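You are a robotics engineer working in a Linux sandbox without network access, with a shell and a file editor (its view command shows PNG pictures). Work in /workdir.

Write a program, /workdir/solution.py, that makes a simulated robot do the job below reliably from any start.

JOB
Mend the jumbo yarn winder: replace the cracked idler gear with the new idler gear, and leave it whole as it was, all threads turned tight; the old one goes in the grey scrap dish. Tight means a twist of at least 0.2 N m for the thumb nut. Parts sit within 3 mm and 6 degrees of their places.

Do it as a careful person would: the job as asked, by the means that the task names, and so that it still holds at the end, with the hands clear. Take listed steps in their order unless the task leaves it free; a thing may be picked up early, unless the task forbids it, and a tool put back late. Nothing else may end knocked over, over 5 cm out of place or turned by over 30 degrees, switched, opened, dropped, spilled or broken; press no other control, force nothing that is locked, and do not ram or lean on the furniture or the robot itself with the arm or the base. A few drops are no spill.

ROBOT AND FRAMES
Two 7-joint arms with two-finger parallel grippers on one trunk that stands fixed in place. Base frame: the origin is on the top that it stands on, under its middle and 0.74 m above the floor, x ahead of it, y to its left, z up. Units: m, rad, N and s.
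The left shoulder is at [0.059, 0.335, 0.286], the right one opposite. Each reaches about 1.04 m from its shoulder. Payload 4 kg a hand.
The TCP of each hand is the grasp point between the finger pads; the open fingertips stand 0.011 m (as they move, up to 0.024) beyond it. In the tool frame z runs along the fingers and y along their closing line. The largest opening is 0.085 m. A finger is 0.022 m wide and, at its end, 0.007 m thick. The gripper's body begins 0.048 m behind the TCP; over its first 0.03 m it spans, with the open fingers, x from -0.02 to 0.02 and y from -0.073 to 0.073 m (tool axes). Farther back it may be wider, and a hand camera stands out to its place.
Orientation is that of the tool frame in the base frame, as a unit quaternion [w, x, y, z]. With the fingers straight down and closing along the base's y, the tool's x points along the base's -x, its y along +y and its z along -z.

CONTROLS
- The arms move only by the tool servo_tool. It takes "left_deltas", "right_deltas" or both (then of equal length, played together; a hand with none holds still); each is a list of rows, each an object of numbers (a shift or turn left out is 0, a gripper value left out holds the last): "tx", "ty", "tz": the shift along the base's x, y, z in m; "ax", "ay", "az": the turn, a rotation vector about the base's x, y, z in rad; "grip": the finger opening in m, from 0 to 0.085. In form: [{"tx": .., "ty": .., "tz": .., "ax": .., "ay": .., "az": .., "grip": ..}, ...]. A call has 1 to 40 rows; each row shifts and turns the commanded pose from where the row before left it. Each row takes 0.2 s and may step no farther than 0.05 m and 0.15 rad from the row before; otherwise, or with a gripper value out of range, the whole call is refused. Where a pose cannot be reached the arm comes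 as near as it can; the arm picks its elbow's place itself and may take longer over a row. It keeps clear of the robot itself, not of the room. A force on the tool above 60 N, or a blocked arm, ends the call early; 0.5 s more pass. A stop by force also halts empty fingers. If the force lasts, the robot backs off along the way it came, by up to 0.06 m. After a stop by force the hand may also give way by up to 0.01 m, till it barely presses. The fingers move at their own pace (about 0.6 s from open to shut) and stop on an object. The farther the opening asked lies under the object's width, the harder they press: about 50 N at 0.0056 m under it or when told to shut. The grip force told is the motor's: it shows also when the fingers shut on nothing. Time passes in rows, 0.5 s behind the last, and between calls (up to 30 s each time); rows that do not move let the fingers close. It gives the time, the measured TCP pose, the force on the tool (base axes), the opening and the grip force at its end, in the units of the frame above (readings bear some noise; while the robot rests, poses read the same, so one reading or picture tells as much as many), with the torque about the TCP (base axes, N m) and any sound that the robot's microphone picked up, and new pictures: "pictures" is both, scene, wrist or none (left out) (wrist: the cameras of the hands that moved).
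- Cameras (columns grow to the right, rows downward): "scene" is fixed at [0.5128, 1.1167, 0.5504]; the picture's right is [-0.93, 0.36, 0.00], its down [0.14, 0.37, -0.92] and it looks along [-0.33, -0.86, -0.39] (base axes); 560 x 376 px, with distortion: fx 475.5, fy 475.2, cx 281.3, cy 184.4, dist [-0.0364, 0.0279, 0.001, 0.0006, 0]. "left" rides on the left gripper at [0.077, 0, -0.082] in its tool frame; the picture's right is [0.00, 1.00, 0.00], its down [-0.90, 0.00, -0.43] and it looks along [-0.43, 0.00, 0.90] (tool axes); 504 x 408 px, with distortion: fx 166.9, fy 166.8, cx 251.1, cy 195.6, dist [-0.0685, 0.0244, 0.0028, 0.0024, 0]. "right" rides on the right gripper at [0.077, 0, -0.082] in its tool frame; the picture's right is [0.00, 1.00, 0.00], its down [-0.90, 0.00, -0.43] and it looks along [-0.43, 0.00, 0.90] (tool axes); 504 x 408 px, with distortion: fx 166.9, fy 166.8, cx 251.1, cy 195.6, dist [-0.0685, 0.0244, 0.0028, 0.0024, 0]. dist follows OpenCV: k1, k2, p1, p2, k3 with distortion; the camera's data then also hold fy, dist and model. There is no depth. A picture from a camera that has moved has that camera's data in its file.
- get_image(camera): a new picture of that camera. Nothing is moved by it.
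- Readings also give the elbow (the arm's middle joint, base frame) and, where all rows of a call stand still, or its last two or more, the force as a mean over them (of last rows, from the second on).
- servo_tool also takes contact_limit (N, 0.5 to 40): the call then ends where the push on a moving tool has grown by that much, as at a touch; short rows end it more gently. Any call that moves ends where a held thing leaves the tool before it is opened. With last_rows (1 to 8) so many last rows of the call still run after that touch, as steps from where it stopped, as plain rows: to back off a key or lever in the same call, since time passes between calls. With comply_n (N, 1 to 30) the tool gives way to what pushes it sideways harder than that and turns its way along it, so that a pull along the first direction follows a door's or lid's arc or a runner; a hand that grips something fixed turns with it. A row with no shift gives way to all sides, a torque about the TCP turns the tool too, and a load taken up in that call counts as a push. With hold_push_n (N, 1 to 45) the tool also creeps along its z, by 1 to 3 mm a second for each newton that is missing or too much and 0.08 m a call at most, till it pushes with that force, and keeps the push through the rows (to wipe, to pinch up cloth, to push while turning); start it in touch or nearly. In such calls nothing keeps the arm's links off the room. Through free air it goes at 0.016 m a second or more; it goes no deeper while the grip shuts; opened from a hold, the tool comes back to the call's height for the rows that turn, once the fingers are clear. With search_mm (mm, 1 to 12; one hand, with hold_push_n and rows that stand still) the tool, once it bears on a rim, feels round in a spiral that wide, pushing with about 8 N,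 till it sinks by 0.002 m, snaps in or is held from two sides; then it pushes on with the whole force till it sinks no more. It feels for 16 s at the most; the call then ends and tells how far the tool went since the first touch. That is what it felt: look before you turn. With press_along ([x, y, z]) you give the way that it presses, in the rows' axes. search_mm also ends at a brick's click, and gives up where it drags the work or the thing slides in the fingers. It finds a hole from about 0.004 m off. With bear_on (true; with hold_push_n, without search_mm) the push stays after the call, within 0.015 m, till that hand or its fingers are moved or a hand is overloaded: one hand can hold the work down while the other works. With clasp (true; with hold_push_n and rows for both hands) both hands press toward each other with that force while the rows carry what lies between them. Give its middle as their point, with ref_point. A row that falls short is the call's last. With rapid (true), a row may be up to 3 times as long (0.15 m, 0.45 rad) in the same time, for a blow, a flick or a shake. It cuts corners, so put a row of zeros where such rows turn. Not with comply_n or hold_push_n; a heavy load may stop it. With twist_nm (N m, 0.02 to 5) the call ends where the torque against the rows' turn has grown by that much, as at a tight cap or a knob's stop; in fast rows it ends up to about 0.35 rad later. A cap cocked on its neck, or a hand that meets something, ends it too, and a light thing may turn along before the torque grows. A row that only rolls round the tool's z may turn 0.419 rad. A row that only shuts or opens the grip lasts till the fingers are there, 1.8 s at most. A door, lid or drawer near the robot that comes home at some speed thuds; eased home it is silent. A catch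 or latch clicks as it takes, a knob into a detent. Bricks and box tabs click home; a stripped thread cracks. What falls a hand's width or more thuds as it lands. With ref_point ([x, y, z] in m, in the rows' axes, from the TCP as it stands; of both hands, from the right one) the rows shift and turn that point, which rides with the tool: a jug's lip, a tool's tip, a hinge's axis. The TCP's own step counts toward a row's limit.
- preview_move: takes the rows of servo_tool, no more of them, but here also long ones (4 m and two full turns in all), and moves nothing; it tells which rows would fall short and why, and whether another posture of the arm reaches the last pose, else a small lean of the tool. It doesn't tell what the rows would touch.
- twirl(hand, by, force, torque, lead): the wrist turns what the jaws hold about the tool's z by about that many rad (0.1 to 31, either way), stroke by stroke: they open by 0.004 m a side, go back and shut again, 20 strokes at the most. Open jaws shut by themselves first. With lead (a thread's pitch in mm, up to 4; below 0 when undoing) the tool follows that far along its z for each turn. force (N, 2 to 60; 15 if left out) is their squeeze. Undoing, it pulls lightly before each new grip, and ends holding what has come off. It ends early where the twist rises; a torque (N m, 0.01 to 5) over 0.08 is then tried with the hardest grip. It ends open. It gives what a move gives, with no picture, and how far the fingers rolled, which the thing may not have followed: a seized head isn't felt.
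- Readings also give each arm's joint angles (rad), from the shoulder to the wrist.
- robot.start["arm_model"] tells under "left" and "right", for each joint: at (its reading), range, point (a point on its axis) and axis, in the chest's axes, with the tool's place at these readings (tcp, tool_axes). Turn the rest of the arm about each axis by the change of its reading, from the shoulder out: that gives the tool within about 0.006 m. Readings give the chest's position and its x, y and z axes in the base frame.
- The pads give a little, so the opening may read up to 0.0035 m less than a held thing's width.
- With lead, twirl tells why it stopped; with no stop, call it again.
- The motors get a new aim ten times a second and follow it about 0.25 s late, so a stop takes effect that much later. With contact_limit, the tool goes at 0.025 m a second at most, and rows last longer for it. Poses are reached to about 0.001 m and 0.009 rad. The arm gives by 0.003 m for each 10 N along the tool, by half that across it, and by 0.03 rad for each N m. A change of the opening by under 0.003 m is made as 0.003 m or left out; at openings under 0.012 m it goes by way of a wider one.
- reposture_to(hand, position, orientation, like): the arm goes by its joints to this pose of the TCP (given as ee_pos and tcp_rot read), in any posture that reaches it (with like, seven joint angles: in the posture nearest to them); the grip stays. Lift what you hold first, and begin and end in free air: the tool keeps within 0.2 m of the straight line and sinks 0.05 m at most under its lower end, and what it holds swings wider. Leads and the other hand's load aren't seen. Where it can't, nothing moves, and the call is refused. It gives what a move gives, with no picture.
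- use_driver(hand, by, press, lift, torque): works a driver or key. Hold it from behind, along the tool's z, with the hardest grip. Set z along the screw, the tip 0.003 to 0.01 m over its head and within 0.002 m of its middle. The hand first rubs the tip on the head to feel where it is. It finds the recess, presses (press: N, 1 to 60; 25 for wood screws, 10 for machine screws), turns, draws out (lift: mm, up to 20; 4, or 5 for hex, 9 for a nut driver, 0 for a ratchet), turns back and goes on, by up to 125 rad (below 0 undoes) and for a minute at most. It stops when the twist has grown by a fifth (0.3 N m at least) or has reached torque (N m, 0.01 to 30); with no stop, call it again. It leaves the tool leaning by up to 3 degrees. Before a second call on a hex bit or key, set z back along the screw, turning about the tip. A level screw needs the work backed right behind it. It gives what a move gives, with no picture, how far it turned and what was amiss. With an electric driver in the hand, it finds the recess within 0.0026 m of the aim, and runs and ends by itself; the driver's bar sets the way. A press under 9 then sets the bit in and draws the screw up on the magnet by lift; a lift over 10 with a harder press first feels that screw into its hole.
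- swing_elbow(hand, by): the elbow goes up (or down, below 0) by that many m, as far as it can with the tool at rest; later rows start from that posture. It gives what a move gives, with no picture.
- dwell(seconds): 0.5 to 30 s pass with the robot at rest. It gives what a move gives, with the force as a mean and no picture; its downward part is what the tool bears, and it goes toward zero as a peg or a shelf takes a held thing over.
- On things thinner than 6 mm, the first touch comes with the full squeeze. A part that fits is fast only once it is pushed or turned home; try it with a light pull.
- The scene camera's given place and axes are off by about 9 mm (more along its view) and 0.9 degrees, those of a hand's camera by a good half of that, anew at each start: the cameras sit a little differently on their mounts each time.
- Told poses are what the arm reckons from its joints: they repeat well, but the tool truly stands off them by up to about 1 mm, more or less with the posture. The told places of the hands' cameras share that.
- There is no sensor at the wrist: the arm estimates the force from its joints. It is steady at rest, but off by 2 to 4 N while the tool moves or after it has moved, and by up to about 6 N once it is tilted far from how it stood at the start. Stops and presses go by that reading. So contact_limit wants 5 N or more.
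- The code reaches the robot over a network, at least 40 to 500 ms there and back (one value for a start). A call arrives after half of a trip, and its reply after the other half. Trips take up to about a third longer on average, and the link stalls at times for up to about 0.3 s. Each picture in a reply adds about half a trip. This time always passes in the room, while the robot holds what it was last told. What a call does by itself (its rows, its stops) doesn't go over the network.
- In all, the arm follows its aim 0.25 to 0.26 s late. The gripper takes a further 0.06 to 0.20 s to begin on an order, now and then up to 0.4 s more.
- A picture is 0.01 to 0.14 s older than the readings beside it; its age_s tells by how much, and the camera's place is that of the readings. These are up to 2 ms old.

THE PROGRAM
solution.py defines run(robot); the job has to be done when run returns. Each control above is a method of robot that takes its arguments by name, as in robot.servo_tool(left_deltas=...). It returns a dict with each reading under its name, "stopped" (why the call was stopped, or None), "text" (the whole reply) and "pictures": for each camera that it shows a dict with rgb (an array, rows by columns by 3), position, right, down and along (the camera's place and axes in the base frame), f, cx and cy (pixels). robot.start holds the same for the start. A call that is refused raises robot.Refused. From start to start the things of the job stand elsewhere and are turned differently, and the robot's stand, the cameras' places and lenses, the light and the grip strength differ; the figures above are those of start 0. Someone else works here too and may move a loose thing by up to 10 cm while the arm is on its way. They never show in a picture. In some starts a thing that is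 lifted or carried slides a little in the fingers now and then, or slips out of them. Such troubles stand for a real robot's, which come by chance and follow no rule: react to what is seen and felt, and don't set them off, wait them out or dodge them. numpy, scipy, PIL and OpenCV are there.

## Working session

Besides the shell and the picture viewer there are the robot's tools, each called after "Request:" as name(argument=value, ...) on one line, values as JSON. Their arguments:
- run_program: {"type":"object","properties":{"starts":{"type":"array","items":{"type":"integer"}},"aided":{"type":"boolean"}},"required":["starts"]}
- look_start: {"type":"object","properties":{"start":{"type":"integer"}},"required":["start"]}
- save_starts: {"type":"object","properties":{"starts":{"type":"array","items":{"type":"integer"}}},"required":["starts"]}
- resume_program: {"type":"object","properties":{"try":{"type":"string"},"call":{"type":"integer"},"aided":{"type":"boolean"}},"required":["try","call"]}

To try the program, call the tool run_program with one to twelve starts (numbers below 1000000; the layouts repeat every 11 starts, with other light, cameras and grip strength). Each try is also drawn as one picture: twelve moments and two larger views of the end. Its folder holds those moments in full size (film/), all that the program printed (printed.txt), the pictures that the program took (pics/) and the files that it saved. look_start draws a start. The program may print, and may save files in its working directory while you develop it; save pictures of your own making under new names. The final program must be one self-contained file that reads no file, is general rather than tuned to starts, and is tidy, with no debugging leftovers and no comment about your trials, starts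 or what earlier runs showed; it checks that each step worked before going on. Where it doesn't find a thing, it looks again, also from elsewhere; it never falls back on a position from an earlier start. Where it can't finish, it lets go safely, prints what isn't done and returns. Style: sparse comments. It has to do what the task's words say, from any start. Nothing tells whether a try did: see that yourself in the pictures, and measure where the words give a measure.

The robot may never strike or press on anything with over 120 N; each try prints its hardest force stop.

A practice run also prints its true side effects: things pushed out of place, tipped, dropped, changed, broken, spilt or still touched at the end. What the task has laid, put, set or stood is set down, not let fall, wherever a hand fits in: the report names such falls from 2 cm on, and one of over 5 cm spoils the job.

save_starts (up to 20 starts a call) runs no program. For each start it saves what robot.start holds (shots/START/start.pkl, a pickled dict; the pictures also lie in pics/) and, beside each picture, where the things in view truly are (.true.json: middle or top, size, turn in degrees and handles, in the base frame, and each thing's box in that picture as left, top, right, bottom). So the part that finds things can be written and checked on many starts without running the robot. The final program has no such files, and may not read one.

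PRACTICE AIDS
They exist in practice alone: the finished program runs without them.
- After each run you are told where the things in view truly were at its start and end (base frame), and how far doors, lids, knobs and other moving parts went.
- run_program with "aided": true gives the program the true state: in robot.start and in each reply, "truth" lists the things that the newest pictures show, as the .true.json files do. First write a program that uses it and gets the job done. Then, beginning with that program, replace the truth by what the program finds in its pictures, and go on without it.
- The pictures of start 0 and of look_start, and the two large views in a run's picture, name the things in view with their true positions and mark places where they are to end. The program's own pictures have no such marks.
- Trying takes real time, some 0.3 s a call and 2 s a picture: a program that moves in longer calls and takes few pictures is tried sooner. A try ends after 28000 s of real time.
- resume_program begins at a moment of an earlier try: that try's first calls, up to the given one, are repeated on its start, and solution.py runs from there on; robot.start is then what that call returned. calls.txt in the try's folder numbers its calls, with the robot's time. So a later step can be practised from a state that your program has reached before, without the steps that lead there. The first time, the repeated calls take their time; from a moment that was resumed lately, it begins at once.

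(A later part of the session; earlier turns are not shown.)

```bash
        self.move(raised(arm.aim, 0.03), step=0.01)

    # ---- the steps

    def close_views(self):
        first = np.sign(self.arm.twist_now()) or 1
        return [self.look_down(self.frame.T[:3, 3], 0.14, first * twist) for twist in (2.35, 0.8, -0.8, -2.35)]

    def run(self):
        aside = [(0, 0, 0), (0, 0, 0), (1, 0, 0), (-1, 0, 0), (0, 1, 0), (0, -1, 0)]
        self.survey()
        self.lift_off(self.head)
        self.park()
        self.calibrate(self.close_views(), (3, 2, 1.5, 1.5))
        for nut in self.nuts:
            self.unscrew(nut)
            self.park()
        self.lift_off(self.bridge)
        self.park()
        self.lift_off(self.old)
        self.scrap()
        views = [self.look_down(self.frame.T[:3, 3], 0.12)]
        self.phase(self.crank, 30, views)
        self.phase(self.spindle, 10, views)
        self.fetch(self.new)
        self.insert(self.new, self.meshing_seat(), aside + [(0, 0, 7), (0, 0, -7)])
        self.fetch(self.bridge)
        self.insert(self.bridge, BRIDGE_SEAT, aside)
        for nut in self.nuts:
            self.fetch(nut)
            self.screw_on(nut)
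        views = [self.look_down(self.spindle.T[:3, 3], 0.12, twist) for twist in (-0.8, 0.8)]
        self.phase(self.spindle, 10, views)
        self.fetch(self.head)
        seat = flat(*HEAD_SEAT[:3, 3], yaw_of(inv(self.frame.T) @ self.spindle.T))
        self.insert(self.head, seat, [(0, 0, yaw) for yaw in (0, 4, -4, 8, -8)])
        self.move(raised(self.arm.aim, 0.08))


def run(robot):
    job = Job(robot)
    try:
        job.run()
    except Failed as reason:
        print('Not done:', reason)
E
python3 - <<'E'
s=open('/workdir/src/c_vision.py').read()
s=s.replace('''def turns(spot, period, step, rest=np.eye(4)):
    return [flat(*spot, yaw) @ rest for yaw in np.arange(0, period - 1e-6, step)]''','''def turns(spot, folds, step, rest=np.eye(4)):
    return [flat(*spot, yaw) @ rest for yaw in np.arange(0, 2 * np.pi / folds - 1e-6, step)]''')
open('/workdir/src/c_vision.py','w').write(s)
E
cat > dev/hooks.py <<'E'


# ======== dev hooks
import pickle, sys, traceback, time as _time
cv2.setNumThreads(1)
D = dict(n=0, depth=0, t=0.0, truth=[], job=None, calls=0, reply=None)
_log = open('log.txt', 'w')
def L(*a):
    _log.write('%6.1f c%d %s%s\n' % (D['t'], D['calls'], '  ' * D['depth'], ' '.join(str(x) for x in a))); _log.flush()
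def P(T):
    if T is None: return 'None'
    up = T[2, 2] > 0
    return '(%.1f %.1f %.1f y%.1f t%.1f)' % (*(T[:3, 3] * 1e3), np.degrees(yaw_of(T) if up else tool_yaw(T)), np.degrees(tilt_of(T if up else T @ FINGERS_DOWN)))
def S(x):
    if isinstance(x, Thing): return x.name
    if isinstance(x, np.ndarray) and x.shape == (4, 4): return P(x)
    if isinstance(x, np.ndarray): return str(x.round(4))
    if isinstance(x, View): return 'v%s' % getattr(x, 'n', '')
    if isinstance(x, (list, tuple)): return '[' + ','.join(S(y) for y in x[:5]) + (',..' if len(x) > 5 else '') + ']'
    if isinstance(x, float): return '%.4g' % x
    return str(x)
class Spy:
    def __init__(s, r): s.r = r; s.start = r.start; s.Refused = r.Refused
    def __getattr__(s, name):
        def call(**k):
            rep = getattr(s.r, name)(**k); D['calls'] += 1; D['t'] = rep.get('time', D['t'])
            if rep.get('truth'): D['truth'] = rep['truth']
            if name == 'get_image': D['pic'] = rep
            else:
                D['reply'] = rep
                h = k.get('hand') or ('left' if 'left_deltas' in k else 'right')
                T = pose(rep[h + '_ee_pos'], Rotation.from_quat(np.roll(rep[h + '_tcp_rot'], -1)).as_rotvec())
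                txt = ' | '.join(l for l in rep['text'].split('\n') if not l.startswith(('left_', 'right_', 'chest', 'time', 'picture')) and 'joints allow' not in l)
                rows = k.get(h + '_deltas', [])
                L('.', name[:5], len(rows), {a: b for a, b in k.items() if not a.endswith('deltas') and a != 'hand'} or '', P(T), 'w%.1f' % (1e3 * rep[h + '_gripper_width']), 'g%.0f' % rep[h + '_grip_force'], 'F', rep[h + '_ft_force'], 'Tz', rep[h + '_wrist_torque'][2], 'q', np.round(rep[h + '_joint angles'], 2).tolist(), 'ez%.2f' % rep[h + '_elbow'][2], txt)
            return rep
        return call
_look = Arm.look
def look(self):
    v = _look(self); v.n = D['n']; D['n'] += 1; j = D['job']
    pickle.dump(dict(pic=D['pic']['pictures'][self.hand], tool=v.tool, w=self.opening, mount=self.mount.copy(), truth=D['pic'].get('truth'), t=D['t'],
                     things=[(t.name, t.T, getattr(t, 'seated', None)) for t in j.things()], held=j.held and j.held.name, hold=j.hold), open('v%03d.pkl' % v.n, 'wb'))
    L('look', v.n, P(v.tool))
    return v
Arm.look = look
NAMES = {'winding head': 'winding head', 'thumb nut': 'thumb nut', 'gear bridge': 'gear bridge', 'cracked gear': 'cracked idler gear', 'new gear': 'idler gear', 'scrap dish': 'grey scrap dish', 'crank': 'crank wheel', 'spindle': 'spindle gear'}
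def TR(t):
    c = [x for x in D['truth'] if x['name'] == NAMES.get(t.name) and 'centre' in x]
    if not c or t.T is None: return ''
    m = apply(t.T, (t.shape.corners.max(0) + t.shape.corners.min(0)) / 2)
    x = min(c, key=lambda x: norm(m - x['centre']))
    return 'TRUE d=%s y%.0f t%.0f' % (((m - x['centre']) * 1e3).round(1), x['yaw'], x['tilt'])
_fit = fit
def fit(things, views, *a, **k):
    b = P(things[0].T); r = _fit(things, views, *a, **k)
    L('fit', things[0].name, S(views), b, '->', P(things[0].T), 'share %.2f' % r, TR(things[0]), 'mount %s' % (views[0].mount * 1e3).round(1) if k.get('calibrate') else '')
    return r
_search = search
def search(*a, **k):
    r = _search(*a, **k); L('search', len(a[2]), '%.2f' % r[0], P(r[1])); return r
def trace(name, f):
    def g(self, *a, **k):
        L('>', name, *[S(x) for x in a], k or ''); D['depth'] += 1
        if name in CHECKPOINTS: save(self, name)
        try: r = f(self, *a, **k)
        except BaseException as e: L('!!', name, repr(e)); raise
        finally: D['depth'] -= 1
        if r is not None: L('<', name, S(r), ('hold ' + S((self.hold[:3, 3] * 1e3).round(1)) + S(np.degrees(rotvec(self.hold @ FINGERS_DOWN @ flat(yaw=-yaw_of(self.hold @ FINGERS_DOWN))).round(1)))) if name == 'sight' and self.held else '')
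        return r
    return g
CHECKPOINTS = ('lift_off', 'unscrew', 'fetch', 'insert', 'screw_on', 'scrap', 'park')
def save(j, name):
    pickle.dump(dict(top=j.bench.top, clutter=j.bench.clutter), open('bench.pkl', 'wb'))
for _n, _f in list(vars(Job).items()):
    if callable(_f) and _n not in ('__init__', 'things', 'move', 'grasps', 'run'): setattr(Job, _n, trace(_n, _f))
_init = Job.__init__
def init(self, robot): D['job'] = self; _init(self, robot)
Job.__init__ = init
_run = run
def run(robot):
    pickle.dump(robot.start, open('start.pkl', 'wb'))
    try: _run(Spy(robot))
    finally: L('end', traceback.format_exc()); print('t', D['t'], 'looks', D['n'])
E
cat > dev/build.sh <<'E'
#!/bin/bash
cd /workdir; cat src/[a-z]_*.py > solution.py
[ "$1" = clean ] || cat dev/hooks.py >> solution.py
python3 -m py_compile solution.py; rm -rf __pycache__
E
chmod +x dev/build.sh; dev/build.sh; python3 -m pyflakes solution.py 2>&1 | head
```

```text
python3.13: No module named pyflakes
```

Request:
run_program(starts=[5], aided=true)

```text
start 5: the program ran to its end; ended at 776 s after 331 calls; force stops 0; side effects: none; picture: runs/021_start5/film.png
truly, at the start (base frame, m): crank wheel middle [0.47, 0.1, 0.054], turned 90.0 degrees; spindle gear middle [0.47, 0.233, 0.05], turned 108.0 degrees; idler gear middle [0.422, -0.06, 0.014], turned 81.0 degrees; gear bridge middle [0.47, 0.211, 0.055], turned 90.0 degrees; winding head middle [0.47, 0.234, 0.125], turned 108.0 degrees; axle cap middle [0.47, 0.1, 0.051], turned 90.0 degrees; thumb nut middle [0.52, 0.187, 0.068], turned 90.0 degrees; thumb nut middle [0.42, 0.187, 0.068], turned 90.0 degrees; cracked idler gear middle [0.468, 0.187, 0.035], turned 90.0 degrees; grey scrap dish top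 [0.47, -0.19, 0.003], turned 90.0 degrees; winder leaflet middle [0.199, -0.017, 0.133], turned 102.0 degrees; grey scrap dish middle [0.47, -0.19, 0.011], turned 90.0 degrees
truly, at the end (base frame, m): crank wheel middle [0.47, 0.1, 0.054], turned 90.0 degrees; idler gear middle [0.47, 0.187, 0.035], turned 33.0 degrees; gear bridge middle [0.47, 0.211, 0.055], turned 90.0 degrees; winding head middle [0.47, 0.233, 0.125], turned 109.0 degrees; axle cap middle [0.47, 0.1, 0.051], turned 90.0 degrees; thumb nut middle [0.52, 0.187, 0.068], turned -90.0 degrees; thumb nut middle [0.42, 0.187, 0.068], turned -109.0 degrees; cracked idler gear middle [0.473, -0.191, 0.018], turned 71.0 degrees; grey scrap dish top [0.47, -0.19, 0.003], turned 90.0 degrees; winder leaflet middle [0.199, -0.017, 0.133], turned 102.0 degrees
t 775.9 looks 52
```

View /workdir/runs/021_start5/film.png

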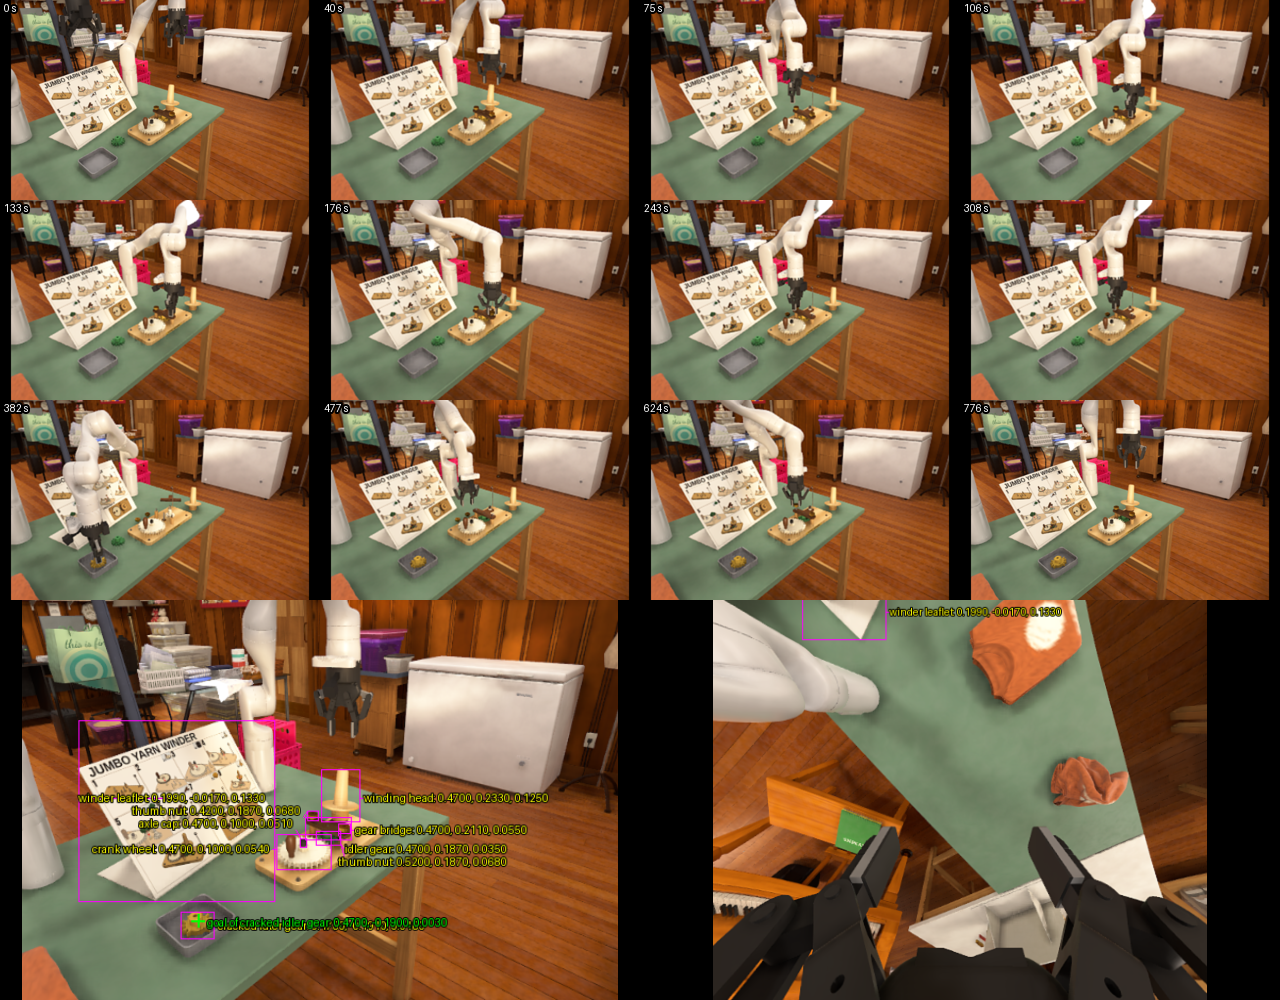

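```bash
cd /workdir; grep -v -E '\. servo|search|> travel|look |> look_down|< look_down|> ease|> over_stud|< over_stud|> plan_grasp|> sight|> free_spot|> let_go' runs/021_start5/log.txt | cut -c1-200
```

```text
   0.0 c0 > survey 
   0.0 c0   > find_winder 
   0.0 c0   < find_winder (465.0 186.6 0.0 y90.0 t0.0) 
  24.9 c9   fit winder [v0,v1,v2,v3] (471.0 186.6 0.0 y90.0 t0.0) -> (470.6 187.0 0.0 y90.4 t0.0) share 0.73  mount [-1.5  2.8  2.6 -3.1 -4.4 -1.2]
  24.9 c9   > place_winder (470.6 187.0 0.0 y90.4 t0.0) 
  24.9 c9   > spot winding head [v0,v1,v2,v3] {'span': 0}
  24.9 c9     fit winding head [v0,v1,v2,v3] (470.3 233.6 63.0 y115.5 t0.0) -> (470.7 232.5 63.1 y110.8 t0.0) share 0.65 TRUE d=[ 0.3 -0.7 -0.2] y108 t0 
  24.9 c9   < spot True 
  24.9 c9   > phase crank 30 [v0,v1,v2,v3] 
  24.9 c9     fit crank [v0,v1,v2,v3] (471.1 100.4 0.0 y90.4 t0.0) -> (471.1 100.1 0.0 y90.2 t0.0) share 0.92 TRUE d=[ 1.1  0.1 -0. ] y90 t0 
  24.9 c9   > calibrate [v0,v1,v2,v3] [3,2,2,1.5] 
  24.9 c9     fit frame [v0,v1,v2,v3] (470.6 187.0 0.0 y90.4 t0.0) -> (470.6 186.9 0.0 y90.4 t0.0) share 0.93  mount [-1.6  2.8  2.8 -3.  -4.1 -1.3]
  24.9 c9   < calibrate 0.9277 
  24.9 c9   > spot new gear [v0,v1,v2,v3] {'span': 0.6, 'centre': array([0.465 , 0.1866, 0.    ])}
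  24.9 c9     fit new gear [v0,v1,v2,v3] (423.9 -58.6 0.0 y0.0 t0.0) -> (423.6 -60.6 0.0 y-2.2 t0.0) share 0.80 TRUE d=[ 1.9 -0.6  0. ] y81 t0 
  24.9 c9   < spot True 
  24.9 c9   > spot scrap dish [v0,v1,v2,v3] {'span': 0.6, 'centre': array([0.465 , 0.1866, 0.    ])}
  24.9 c9     fit scrap dish [v0,v1,v2,v3] (472.0 -192.4 0.0 y0.0 t0.0) -> (473.7 -191.4 0.0 y0.2 t0.0) share 0.71  
  24.9 c9   < spot True 
  24.9 c9 > lift_off winding head 
  24.9 c9   > pick winding head {'for_seat': True}
  24.9 c9     < plan_grasp [(15.5 0.0 87.0 y180.0 t0.0),True] 
  40.3 c10     > confirm winding head 
  40.3 c11       fit winding head [v4] (470.7 232.4 63.1 y110.8 t0.0) -> (469.3 233.6 63.1 y107.6 t0.0) share 0.69 TRUE d=[-0.9  0.5 -0.2] y108 t0 
  40.3 c11     < confirm True 
  44.4 c13     < ease 0.001072 
  45.8 c15       fit winding head [v5] (469.8 233.0 62.8 y107.7 t0.3) -> (469.0 233.7 62.8 y107.7 t0.3) share 0.82 TRUE d=[-1.5  0.9 -0.5] y108 t0 
  45.8 c15     < sight v5 hold [14.5  0.5 87. ][ 0.  0. -0.]
  45.8 c15   < pick True 
  48.4 c16   < ease 0.000373 
  48.4 c16 > park 
  48.4 c16   < free_spot (490.0 410.0 0.0 y121.2 t0.0) 
  52.0 c18     fit winding head [v6] (490.5 409.0 29.3 y121.0 t0.2) -> (490.7 408.9 29.4 y121.0 t0.3) share 0.96 TRUE d=[-1.1  1.9  0.1] y121 t0 
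  52.0 c18   < sight v6 hold [14.7  0.3 86.9][ 0.  0. -0.]
  52.0 c18   > set_down (483.0 422.7 87.0 y-58.8 t0.1) 
  56.5 c20     < ease 0.00828 
  60.5 c23   > confirm winding head 
  60.5 c24     fit winding head [v7] (490.7 409.7 0.0 y121.0 t0.0) -> (491.5 409.0 0.2 y122.0 t0.0) share 0.97 TRUE d=[-1.   0.8 -0.1] y121 t0 
  60.5 c24   < confirm True 
  60.5 c24 > close_views 
  79.4 c32 < close_views [v8,v9,v10,v11] 
  79.4 c32 > calibrate [v8,v9,v10,v11] [3,2,1.5,1.5] 
  79.4 c32   fit frame [v8,v9,v10,v11] (470.6 186.9 0.0 y90.4 t0.0) -> (470.4 186.9 0.0 y90.4 t0.0) share 0.90  mount [-1.9  0.8  2.5 -6.9 -4.4 -1.9]
  79.4 c32 < calibrate 0.8988 
  79.4 c32 > unscrew thumb nut 
  93.5 c35   < ease 0.0009144 
 176.3 c68     fit thumb nut [v12] (520.3 187.8 65.4 y90.3 t0.2) -> (521.3 185.9 65.4 y90.3 t0.2) share 0.92 TRUE d=[ 1.2 -1.1 -0.6] y-63 t0 
 176.3 c68   < sight v12 hold [-0.8  0.6 28.6][-0.  0. -0.]
 178.7 c69   < ease 0.008001 
 192.1 c76     fit thumb nut [v13] (520.5 187.5 66.0 y90.2 t0.2) -> (521.2 185.8 66.0 y90.2 t0.2) share 0.92 TRUE d=[ 1.2 -1.2 -0. ] y-137 t0 
 192.1 c76   < sight v13 hold [-1.8  0.7 28.4][ 0. -0. -0.]
 195.1 c77   < ease 0.0006403 
 195.1 c77 > park 
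 195.1 c77   < free_spot (355.0 185.0 0.0 y-27.7 t0.0) 
 200.4 c79     fit thumb nut [v14] (354.9 185.6 30.0 y-27.5 t0.3) -> (354.8 185.7 29.9 y-27.5 t0.4) share 1.00 TRUE d=[-1.3 -0.3 -0.1] y105 t0 
 200.4 c79   < sight v14 hold [-1.9  0.5 28.5][ 0. -0. -0.]
 200.4 c79   > set_down (356.6 185.9 28.4 y7.8 t0.2) 
 204.4 c81     < ease 0.008076 
 208.5 c84   > confirm thumb nut 
 208.5 c85     fit thumb nut [v15] (354.1 185.7 0.0 y-27.5 t0.0) -> (356.4 185.9 -0.0 y-25.7 t0.0) share 0.69 TRUE d=[ 0.4 -0.1 -0. ] y105 t0 
 208.5 c85   < confirm True 
 208.5 c85 > unscrew thumb nut 
 218.1 c87   < ease 0.0006229 
 298.3 c120     fit thumb nut [v16] (420.7 187.1 65.6 y90.4 t0.2) -> (421.4 185.8 65.5 y90.4 t0.2) share 0.96 TRUE d=[ 1.3 -1.2 -0.5] y-62 t0 
 298.3 c120   < sight v16 hold [-1.5  0.4 28. ][-0.  0.  0.]
 300.4 c121   < ease 0.008 
 313.9 c128     fit thumb nut [v17] (420.4 187.1 66.1 y90.3 t0.2) -> (421.5 185.6 66.2 y90.3 t0.2) share 0.97 TRUE d=[ 1.5 -0.4  0.2] y-136 t0 
 313.9 c128   < sight v17 hold [-1.2  0.3 28.4][ 0.  0. -0.]
 317.0 c129   < ease 0.0004243 
 317.0 c129 > park 
 317.0 c129   < free_spot (355.0 115.0 0.0 y-32.8 t0.0) 
 322.2 c131     fit thumb nut [v18] (354.9 115.1 29.9 y-32.6 t0.3) -> (354.7 115.0 29.8 y-32.6 t0.3) share 0.97 TRUE d=[-1.4 -0.  -0.2] y101 t0 
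 322.2 c131   < sight v18 hold [-1.4  0.4 28.4][ 0.  0. -0.]
 322.2 c131   > set_down (356.4 115.4 28.4 y-1.9 t0.3) 
 326.3 c133     < ease 0.007851 
 330.2 c136   > confirm thumb nut 
 330.2 c137     fit thumb nut [v19] (354.3 114.6 0.0 y-32.6 t0.0) -> (356.8 114.8 -0.0 y-31.7 t0.0) share 0.66 TRUE d=[ 0.8 -0.2 -0. ] y101 t0 
 330.2 c137   < confirm True 
 330.2 c137 > lift_off gear bridge 
 330.2 c137   > pick gear bridge {'for_seat': True}
 330.2 c137     < plan_grasp [(31.0 0.0 25.5 y180.0 t0.0),True] 
 334.8 c138     > confirm gear bridge 
 334.8 c139       fit gear bridge [v20] (470.4 186.9 50.0 y90.4 t0.0) -> (470.0 187.2 50.1 y90.4 t0.0) share 0.83 TRUE d=[-0.1  0.5  0.1] y90 t0 
 334.8 c139     < confirm True 
 339.0 c141     < ease 0.0002462 
 340.3 c143       fit gear bridge [v21] (470.4 187.4 50.4 y90.4 t0.4) -> (470.3 187.3 50.9 y90.5 t0.6) share 0.95 TRUE d=[0.1 0.7 0.6] y90 t0 
 340.3 c143     < sight v21 hold [31.1  0.2 25.1][ 0.  0. -0.]
 340.3 c143   < pick True 
 343.9 c144   < ease 0.001192 
 343.9 c144 > park 
 343.9 c144   < free_spot (330.0 415.0 0.0 y127.8 t0.0) 
 348.9 c146     fit gear bridge [v22] (329.3 414.5 29.0 y127.7 t0.3) -> (329.3 414.5 29.0 y127.8 t0.2) share 0.98 TRUE d=[-0.6  0.7 -0. ] y127 t0 
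 348.9 c146   < sight v22 hold [31.1  0.2 25. ][ 0.  0. -0.]
 348.9 c146   > set_down (311.2 439.6 25.2 y-52.3 t0.3) 
 352.9 c148     < ease 0.008706 
 356.8 c151   > confirm gear bridge 
 356.8 c152     fit gear bridge [v23] (329.8 414.5 0.0 y127.8 t0.0) -> (330.6 414.9 -0.1 y127.8 t0.0) share 0.97 TRUE d=[-0.4  1.1 -0.1] y127 t0 
 356.8 c152   < confirm True 
 356.8 c152 > lift_off cracked gear 
 356.8 c152   > pick cracked gear {'for_seat': True}
 356.8 c152     < plan_grasp [(0.0 0.0 41.0 y180.0 t0.0),True] 
 361.9 c153     > confirm cracked gear 
 361.9 c154       fit cracked gear [v24] (470.4 186.9 21.0 y90.4 t0.0) -> (470.1 186.7 21.0 y90.7 t0.0) share 0.56 TRUE d=[ 2.1 -0.   0. ] y90 t0 
 361.9 c154     < confirm True 
 366.1 c156     < ease 0.0007103 
 367.4 c158       fit cracked gear [v25] (470.7 186.7 20.8 y90.6 t0.4) -> (470.5 186.5 20.8 y90.4 t0.4) share 0.54 TRUE d=[ 1.5 -0.1 -0.2] y90 t0 
 367.4 c158     < sight v25 hold [ 0.1  0.2 41. ][-0.  0.  0.]
 367.4 c158   < pick True 
 371.6 c159   < ease 0.0008264 
 371.6 c159 > scrap 
 377.0 c161     fit cracked gear [v26] (473.4 -191.3 53.1 y70.8 t0.3) -> (473.5 -190.4 53.1 y70.5 t0.3) share 0.68 TRUE d=[1.5 1.  0.1] y70 t0 
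 377.0 c161   < sight v26 hold [-0.7  0.4 41. ][-0.  0.  0.]
 377.0 c161   > confirm scrap dish 
 377.0 c162     fit scrap dish [v27] (473.7 -191.4 0.0 y0.2 t0.0) -> (469.5 -187.5 0.0 y0.3 t0.0) share 0.72 TRUE d=[-0.5  2.5  0. ] y90 t0 
 377.0 c162   < confirm True 
 377.0 c162   > set_down (473.9 -191.3 44.1 y-108.9 t0.0) 
 382.0 c164     < ease 0.008961 
 393.2 c170 > phase crank 30 [v29] 
 393.2 c170   fit crank [v29] (471.0 100.0 0.0 y90.3 t0.0) -> (470.9 99.9 0.0 y90.3 t0.0) share 0.93 TRUE d=[ 0.9 -0.1  0. ] y90 t0 
 393.2 c170 > phase spindle 10 [v29] 
 393.2 c170   fit spindle [v29] (470.4 232.4 0.0 y106.4 t0.0) -> (470.5 232.4 0.0 y107.9 t0.0) share 0.65 TRUE d=[ 0.5 -0.6 -0. ] y108 t0 
 393.2 c170 > fetch new gear 
 393.2 c170   > pick new gear {'for_seat': True}
 393.2 c170     < plan_grasp [(0.0 0.0 41.0 y180.0 t0.0),True] 
 399.1 c171     > confirm new gear 
 399.1 c172       fit new gear [v30] (423.6 -60.6 0.0 y136.3 t0.0) -> (421.9 -60.2 0.0 y136.2 t0.0) share 0.71 TRUE d=[-0.3 -0.   0. ] y81 t0 
 399.1 c172     < confirm True 
 403.4 c174     < ease 0.0009597 
 404.8 c176       fit new gear [v31] (421.7 -59.9 0.4 y136.4 t0.3) -> (421.2 -59.8 0.4 y136.9 t0.3) share 0.74 TRUE d=[-1.   0.5  0.4] y81 t0 
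 404.8 c176     < sight v31 hold [-0.4  0.2 41. ][-0.  0.  0.]
 404.8 c176   < pick True 
 406.6 c177 > meshing_seat 
 406.6 c177 < meshing_seat (0.0 0.0 21.0 y0.4 t0.0) 
 406.6 c177 > insert new gear (0.0 0.0 21.0 y0.4 t0.0) [[0,0,0],[0,0,0],[1,0,0],[-1,0,0],[0,1,0],..] 
 410.8 c178   > aim_at_seat (0.0 0.0 21.0 y0.4 t0.0) 
 410.8 c179       fit new gear [v32] (470.5 187.9 66.7 y90.9 t0.5) -> (470.3 187.8 66.7 y92.0 t0.5) share 0.69 TRUE d=[-0.6  1.2 -0.3] y35 t0 
 410.8 c179     < sight v32 hold [-0.3  0.4 41. ][-0. -0. -0.]
 410.8 c179     fit frame [v32] (470.4 186.9 0.0 y90.4 t0.0) -> (470.2 187.2 0.3 y90.4 t0.0) share 0.95  
 410.8 c179   < aim_at_seat (470.7 186.9 62.3 y-90.8 t0.0) 
 420.3 c182   < ease 0.002061 
 424.4 c185   > confirm new gear 
 424.4 c186     fit new gear [v33] (470.4 186.9 21.0 y90.8 t0.0) -> (470.2 186.2 21.0 y89.1 t0.0) share 0.72 TRUE d=[ 0.2 -0.5 -0. ] y33 t0 
 424.4 c186   < confirm True 
 424.4 c186 > fetch gear bridge 
 424.4 c186   > pick gear bridge {'for_seat': True}
 424.4 c186     < plan_grasp [(31.0 0.0 25.5 y180.0 t0.0),True] 
 429.4 c187     > confirm gear bridge 
 429.4 c188       fit gear bridge [v34] (330.6 414.9 -0.1 y127.8 t0.0) -> (330.2 414.3 -0.1 y127.8 t0.0) share 0.98 TRUE d=[-0.7  0.5 -0.1] y127 t0 
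 429.4 c188     < confirm True 
 433.6 c190     < ease 0.0007752 
 434.8 c192       fit gear bridge [v35] (331.1 413.6 -0.1 y127.7 t0.1) -> (329.9 414.4 0.5 y127.7 t0.1) share 0.99 TRUE d=[-1.   0.7  0.5] y127 t0 
 434.8 c192     < sight v35 hold [29.6  0.4 24.9][-0.  0.  0.]
 434.8 c192   < pick True 
 436.4 c193 > insert gear bridge (0.0 0.0 50.0 y0.0 t0.0) [[0,0,0],[0,0,0],[1,0,0],[-1,0,0],[0,1,0],..] 
 441.1 c194   > aim_at_seat (0.0 0.0 50.0 y0.0 t0.0) 
 441.1 c195       fit gear bridge [v36] (470.7 185.8 87.1 y90.7 t0.4) -> (470.7 185.7 87.2 y90.8 t0.3) share 0.97 TRUE d=[-0.6  1.   1.1] y90 t0 
 441.1 c195     < sight v36 hold [29.8  0.4 24.8][ 0. -0.  0.]
 441.1 c195     fit frame [v36] (470.4 186.9 0.0 y90.4 t0.0) -> (470.3 187.0 0.3 y90.4 t0.0) share 0.96  
 441.1 c195   < aim_at_seat (470.6 216.9 75.0 y-89.7 t0.2) 
 449.0 c198   < ease 0.01852 
 450.9 c199   > aim_at_seat (0.0 0.0 50.0 y0.0 t0.0) 
 450.9 c200       fit gear bridge [v37] (470.1 186.4 87.2 y90.4 t0.2) -> (470.1 186.4 87.4 y90.4 t0.3) share 0.95 TRUE d=[-0.1  0.8  1.3] y90 t1 
 450.9 c200     < sight v37 hold [29.8  0.4 24.5][ 0. -0.  0.]
 450.9 c200     fit frame [v37] (470.4 186.9 0.0 y90.4 t0.0) -> (470.3 187.1 0.2 y90.4 t0.0) share 0.93  
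 450.9 c200   < aim_at_seat (470.6 216.9 74.7 y-89.8 t0.0) 
 458.4 c203   < ease 0.008924 
 460.7 c204   > aim_at_seat (1.0 0.0 50.0 y0.0 t0.0) 
 460.7 c205       fit gear bridge [v38] (470.3 185.9 88.0 y90.3 t0.2) -> (470.1 186.2 88.6 y90.4 t0.8) share 0.84 TRUE d=[-1.1  0.6  0.3] y90 t2 
 460.7 c205     < sight v38 hold [29.5  0.6 23.8][ 0.  0. -0.]
 460.7 c205     fit frame [v38] (470.4 186.9 0.0 y90.4 t0.0) -> (470.1 187.0 0.3 y90.4 t0.0) share 0.94  
 460.7 c205   < aim_at_seat (470.7 217.1 74.5 y-89.8 t0.8) 
 468.7 c208   < ease 0.002598 
 473.2 c211   > confirm gear bridge 
 473.2 c212     fit gear bridge [v39] (470.4 186.9 50.0 y90.4 t0.0) -> (470.3 187.3 50.1 y90.5 t0.0) share 0.95 TRUE d=[0.1 0.6 0.1] y90 t1 
 473.2 c212   < confirm True 
 473.2 c212 > fetch thumb nut 
 473.2 c212   > pick thumb nut {'for_seat': True}
 473.2 c212     < plan_grasp [(0.0 0.0 27.5 y180.0 t0.0),True] 
 477.3 c213     > confirm thumb nut 
 477.3 c214       fit thumb nut [v40] (356.4 185.9 -0.0 y154.3 t0.0) -> (355.7 186.2 -0.1 y153.7 t0.0) share 0.66 TRUE d=[-0.3  0.2 -0.1] y105 t0 
 477.3 c214     < confirm True 
 481.7 c216     < ease 0.0006026 
 483.5 c218       fit thumb nut [v41] (356.3 186.2 0.1 y153.9 t0.5) -> (355.3 186.3 0.1 y153.9 t0.5) share 0.93 TRUE d=[-0.8  0.4  0.1] y105 t0 
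 483.5 c218     < sight v41 hold [-1.   0.3 27.5][-0.  0.  0.]
 483.5 c218   < pick True 
 485.1 c219 > screw_on thumb nut 
 491.3 c220   > aim_at_seat (0.0 -50.0 66.0 y-144.7 t0.0) 
 491.3 c221       fit thumb nut [v42] (520.2 188.2 74.0 y-54.6 t0.0) -> (520.3 188.2 74.0 y-54.6 t0.0) share 0.95 TRUE d=[ 1.3 -0.8  1. ] y-104 t1 
 491.3 c221     < sight v42 hold [-1.1  0.4 27.6][-0.  0.  0.]
 491.3 c221     fit frame [v42] (470.4 186.9 0.0 y90.4 t0.0) -> (470.5 186.4 0.4 y90.3 t0.0) share 0.95  
 491.3 c221   < aim_at_seat (519.5 187.4 94.0 y125.6 t0.1) 
 495.2 c223   < ease 0.004548 
 501.5 c225   < ease 0.006 
 605.7 c260   . twirl 0 {'by': 10, 'lead': 1.0, 'torque': 0.3} (519.9 186.6 88.0 y-44.3 t0.2) w40.5 g0 F [1.2, -0.3, -0.9] Tz 0.16 q [0.58, 0.69, 0.44, 1.7, -0.36, 0.84, 0.79] ez0.61 fingers rolled: 2
 607.1 c261 > fetch thumb nut 
 607.1 c261   > pick thumb nut {'for_seat': True}
 607.1 c261     < plan_grasp [(0.0 0.0 27.5 y180.0 t0.0),True] 
 610.5 c262     > confirm thumb nut 
 610.5 c263       fit thumb nut [v43] (356.8 114.8 -0.0 y148.3 t0.0) -> (356.4 114.5 -0.0 y147.2 t0.0) share 0.66 TRUE d=[ 0.4 -0.5 -0. ] y101 t0 
 610.5 c263     < confirm True 
 614.7 c265     < ease 0.0001563 
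 616.2 c267       fit thumb nut [v44] (356.9 114.2 -0.3 y147.2 t0.4) -> (354.9 115.1 -0.3 y147.2 t0.4) share 0.96 TRUE d=[-1.2  0.2 -0.3] y101 t0 
 616.2 c267     < sight v44 hold [-2.2  0.3 27.5][-0.  0.  0.]
 616.2 c267   < pick True 
 618.0 c268 > screw_on thumb nut 
 624.2 c269   > aim_at_seat (0.0 50.0 66.0 y-149.3 t0.0) 
 624.2 c270       fit thumb nut [v45] (419.9 186.9 73.6 y-59.0 t0.1) -> (419.8 187.0 73.6 y-59.0 t0.1) share 1.00 TRUE d=[ 0.8 -1.  -0.4] y-105 t0 
 624.2 c270     < sight v45 hold [-2.1  0.3 27.5][-0.  0.  0.]
 624.2 c270     fit frame [v45] (470.4 186.9 0.0 y90.4 t0.0) -> (471.1 186.8 0.5 y90.4 t0.1) share 0.94  
 624.2 c270   < aim_at_seat (419.7 188.0 94.0 y121.2 t0.1) 
 628.4 c272   < ease 0.00365 
 634.5 c274   < ease 0.006001 
 737.5 c309   . twirl 0 {'by': 10, 'lead': 1.0, 'torque': 0.3} (419.8 187.1 88.1 y-64.7 t0.0) w40.5 g0 F [0.5, -0.5, -1.9] Tz 0.21 q [0.54, 0.51, 0.22, 2.02, -0.18, 0.63, 0.94] ez0.65 fingers rolled: 
 747.3 c314 > phase spindle 10 [v46,v47] 
 747.3 c314   fit spindle [v46,v47] (470.5 232.4 0.0 y112.4 t0.0) -> (470.5 232.4 0.0 y110.2 t0.0) share 0.75 TRUE d=[ 0.5 -0.6 -0. ] y108 t0 
 747.3 c314 > fetch winding head 
 747.3 c314   > pick winding head {'for_seat': True}
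 747.3 c314     < plan_grasp [(15.5 0.0 87.0 y180.0 t0.0),True] 
 752.1 c315     > confirm winding head 
 752.1 c316       fit winding head [v48] (491.5 409.0 0.2 y122.0 t0.0) -> (492.6 408.3 0.4 y122.2 t0.0) share 0.98 TRUE d=[0.1 0.1 0.1] y121 t0 
 752.1 c316     < confirm True 
 756.3 c318     < ease 0.0007293 
 758.2 c320       fit winding head [v49] (492.5 408.0 0.1 y122.3 t0.5) -> (492.1 408.1 0.3 y122.3 t0.5) share 0.97 TRUE d=[ 0.2  0.3 -0. ] y121 t0 
 758.2 c320     < sight v49 hold [15.1  0.3 86.8][-0. -0. -0.]
 758.2 c320   < pick True 
 760.0 c321 > insert winding head (46.6 0.0 63.0 y19.8 t0.0) [[0,0,0],[0,0,4],[0,0,-4],[0,0,8],[0,0,-8]] 
 763.6 c322   > aim_at_seat (46.6 0.0 63.0 y19.8 t0.0) 
 763.6 c323       fit winding head [v50] (470.3 233.4 86.9 y110.3 t0.2) -> (470.2 233.4 86.9 y110.3 t0.1) share 0.88 TRUE d=[-0.3  0.4  0.7] y109 t0 
 763.6 c323     < sight v50 hold [15.1  0.5 86.8][-0. -0. -0.]
 763.6 c323     fit frame [v50] (470.4 186.9 0.0 y90.4 t0.0) -> (470.8 186.8 0.2 y90.4 t0.0) share 0.94  
 763.6 c323   < aim_at_seat (465.6 247.7 150.0 y-69.8 t0.1) 
 770.0 c326   < ease 0.002514 
 774.1 c329   > confirm winding head 
 774.1 c330     fit winding head [v51] (470.1 233.5 63.0 y110.2 t0.0) -> (470.4 232.6 63.1 y108.9 t0.0) share 0.74 TRUE d=[ 0.   0.5 -0.2] y109 t0 
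 774.1 c330   < confirm True 
 775.9 c331 end NoneType: None
```

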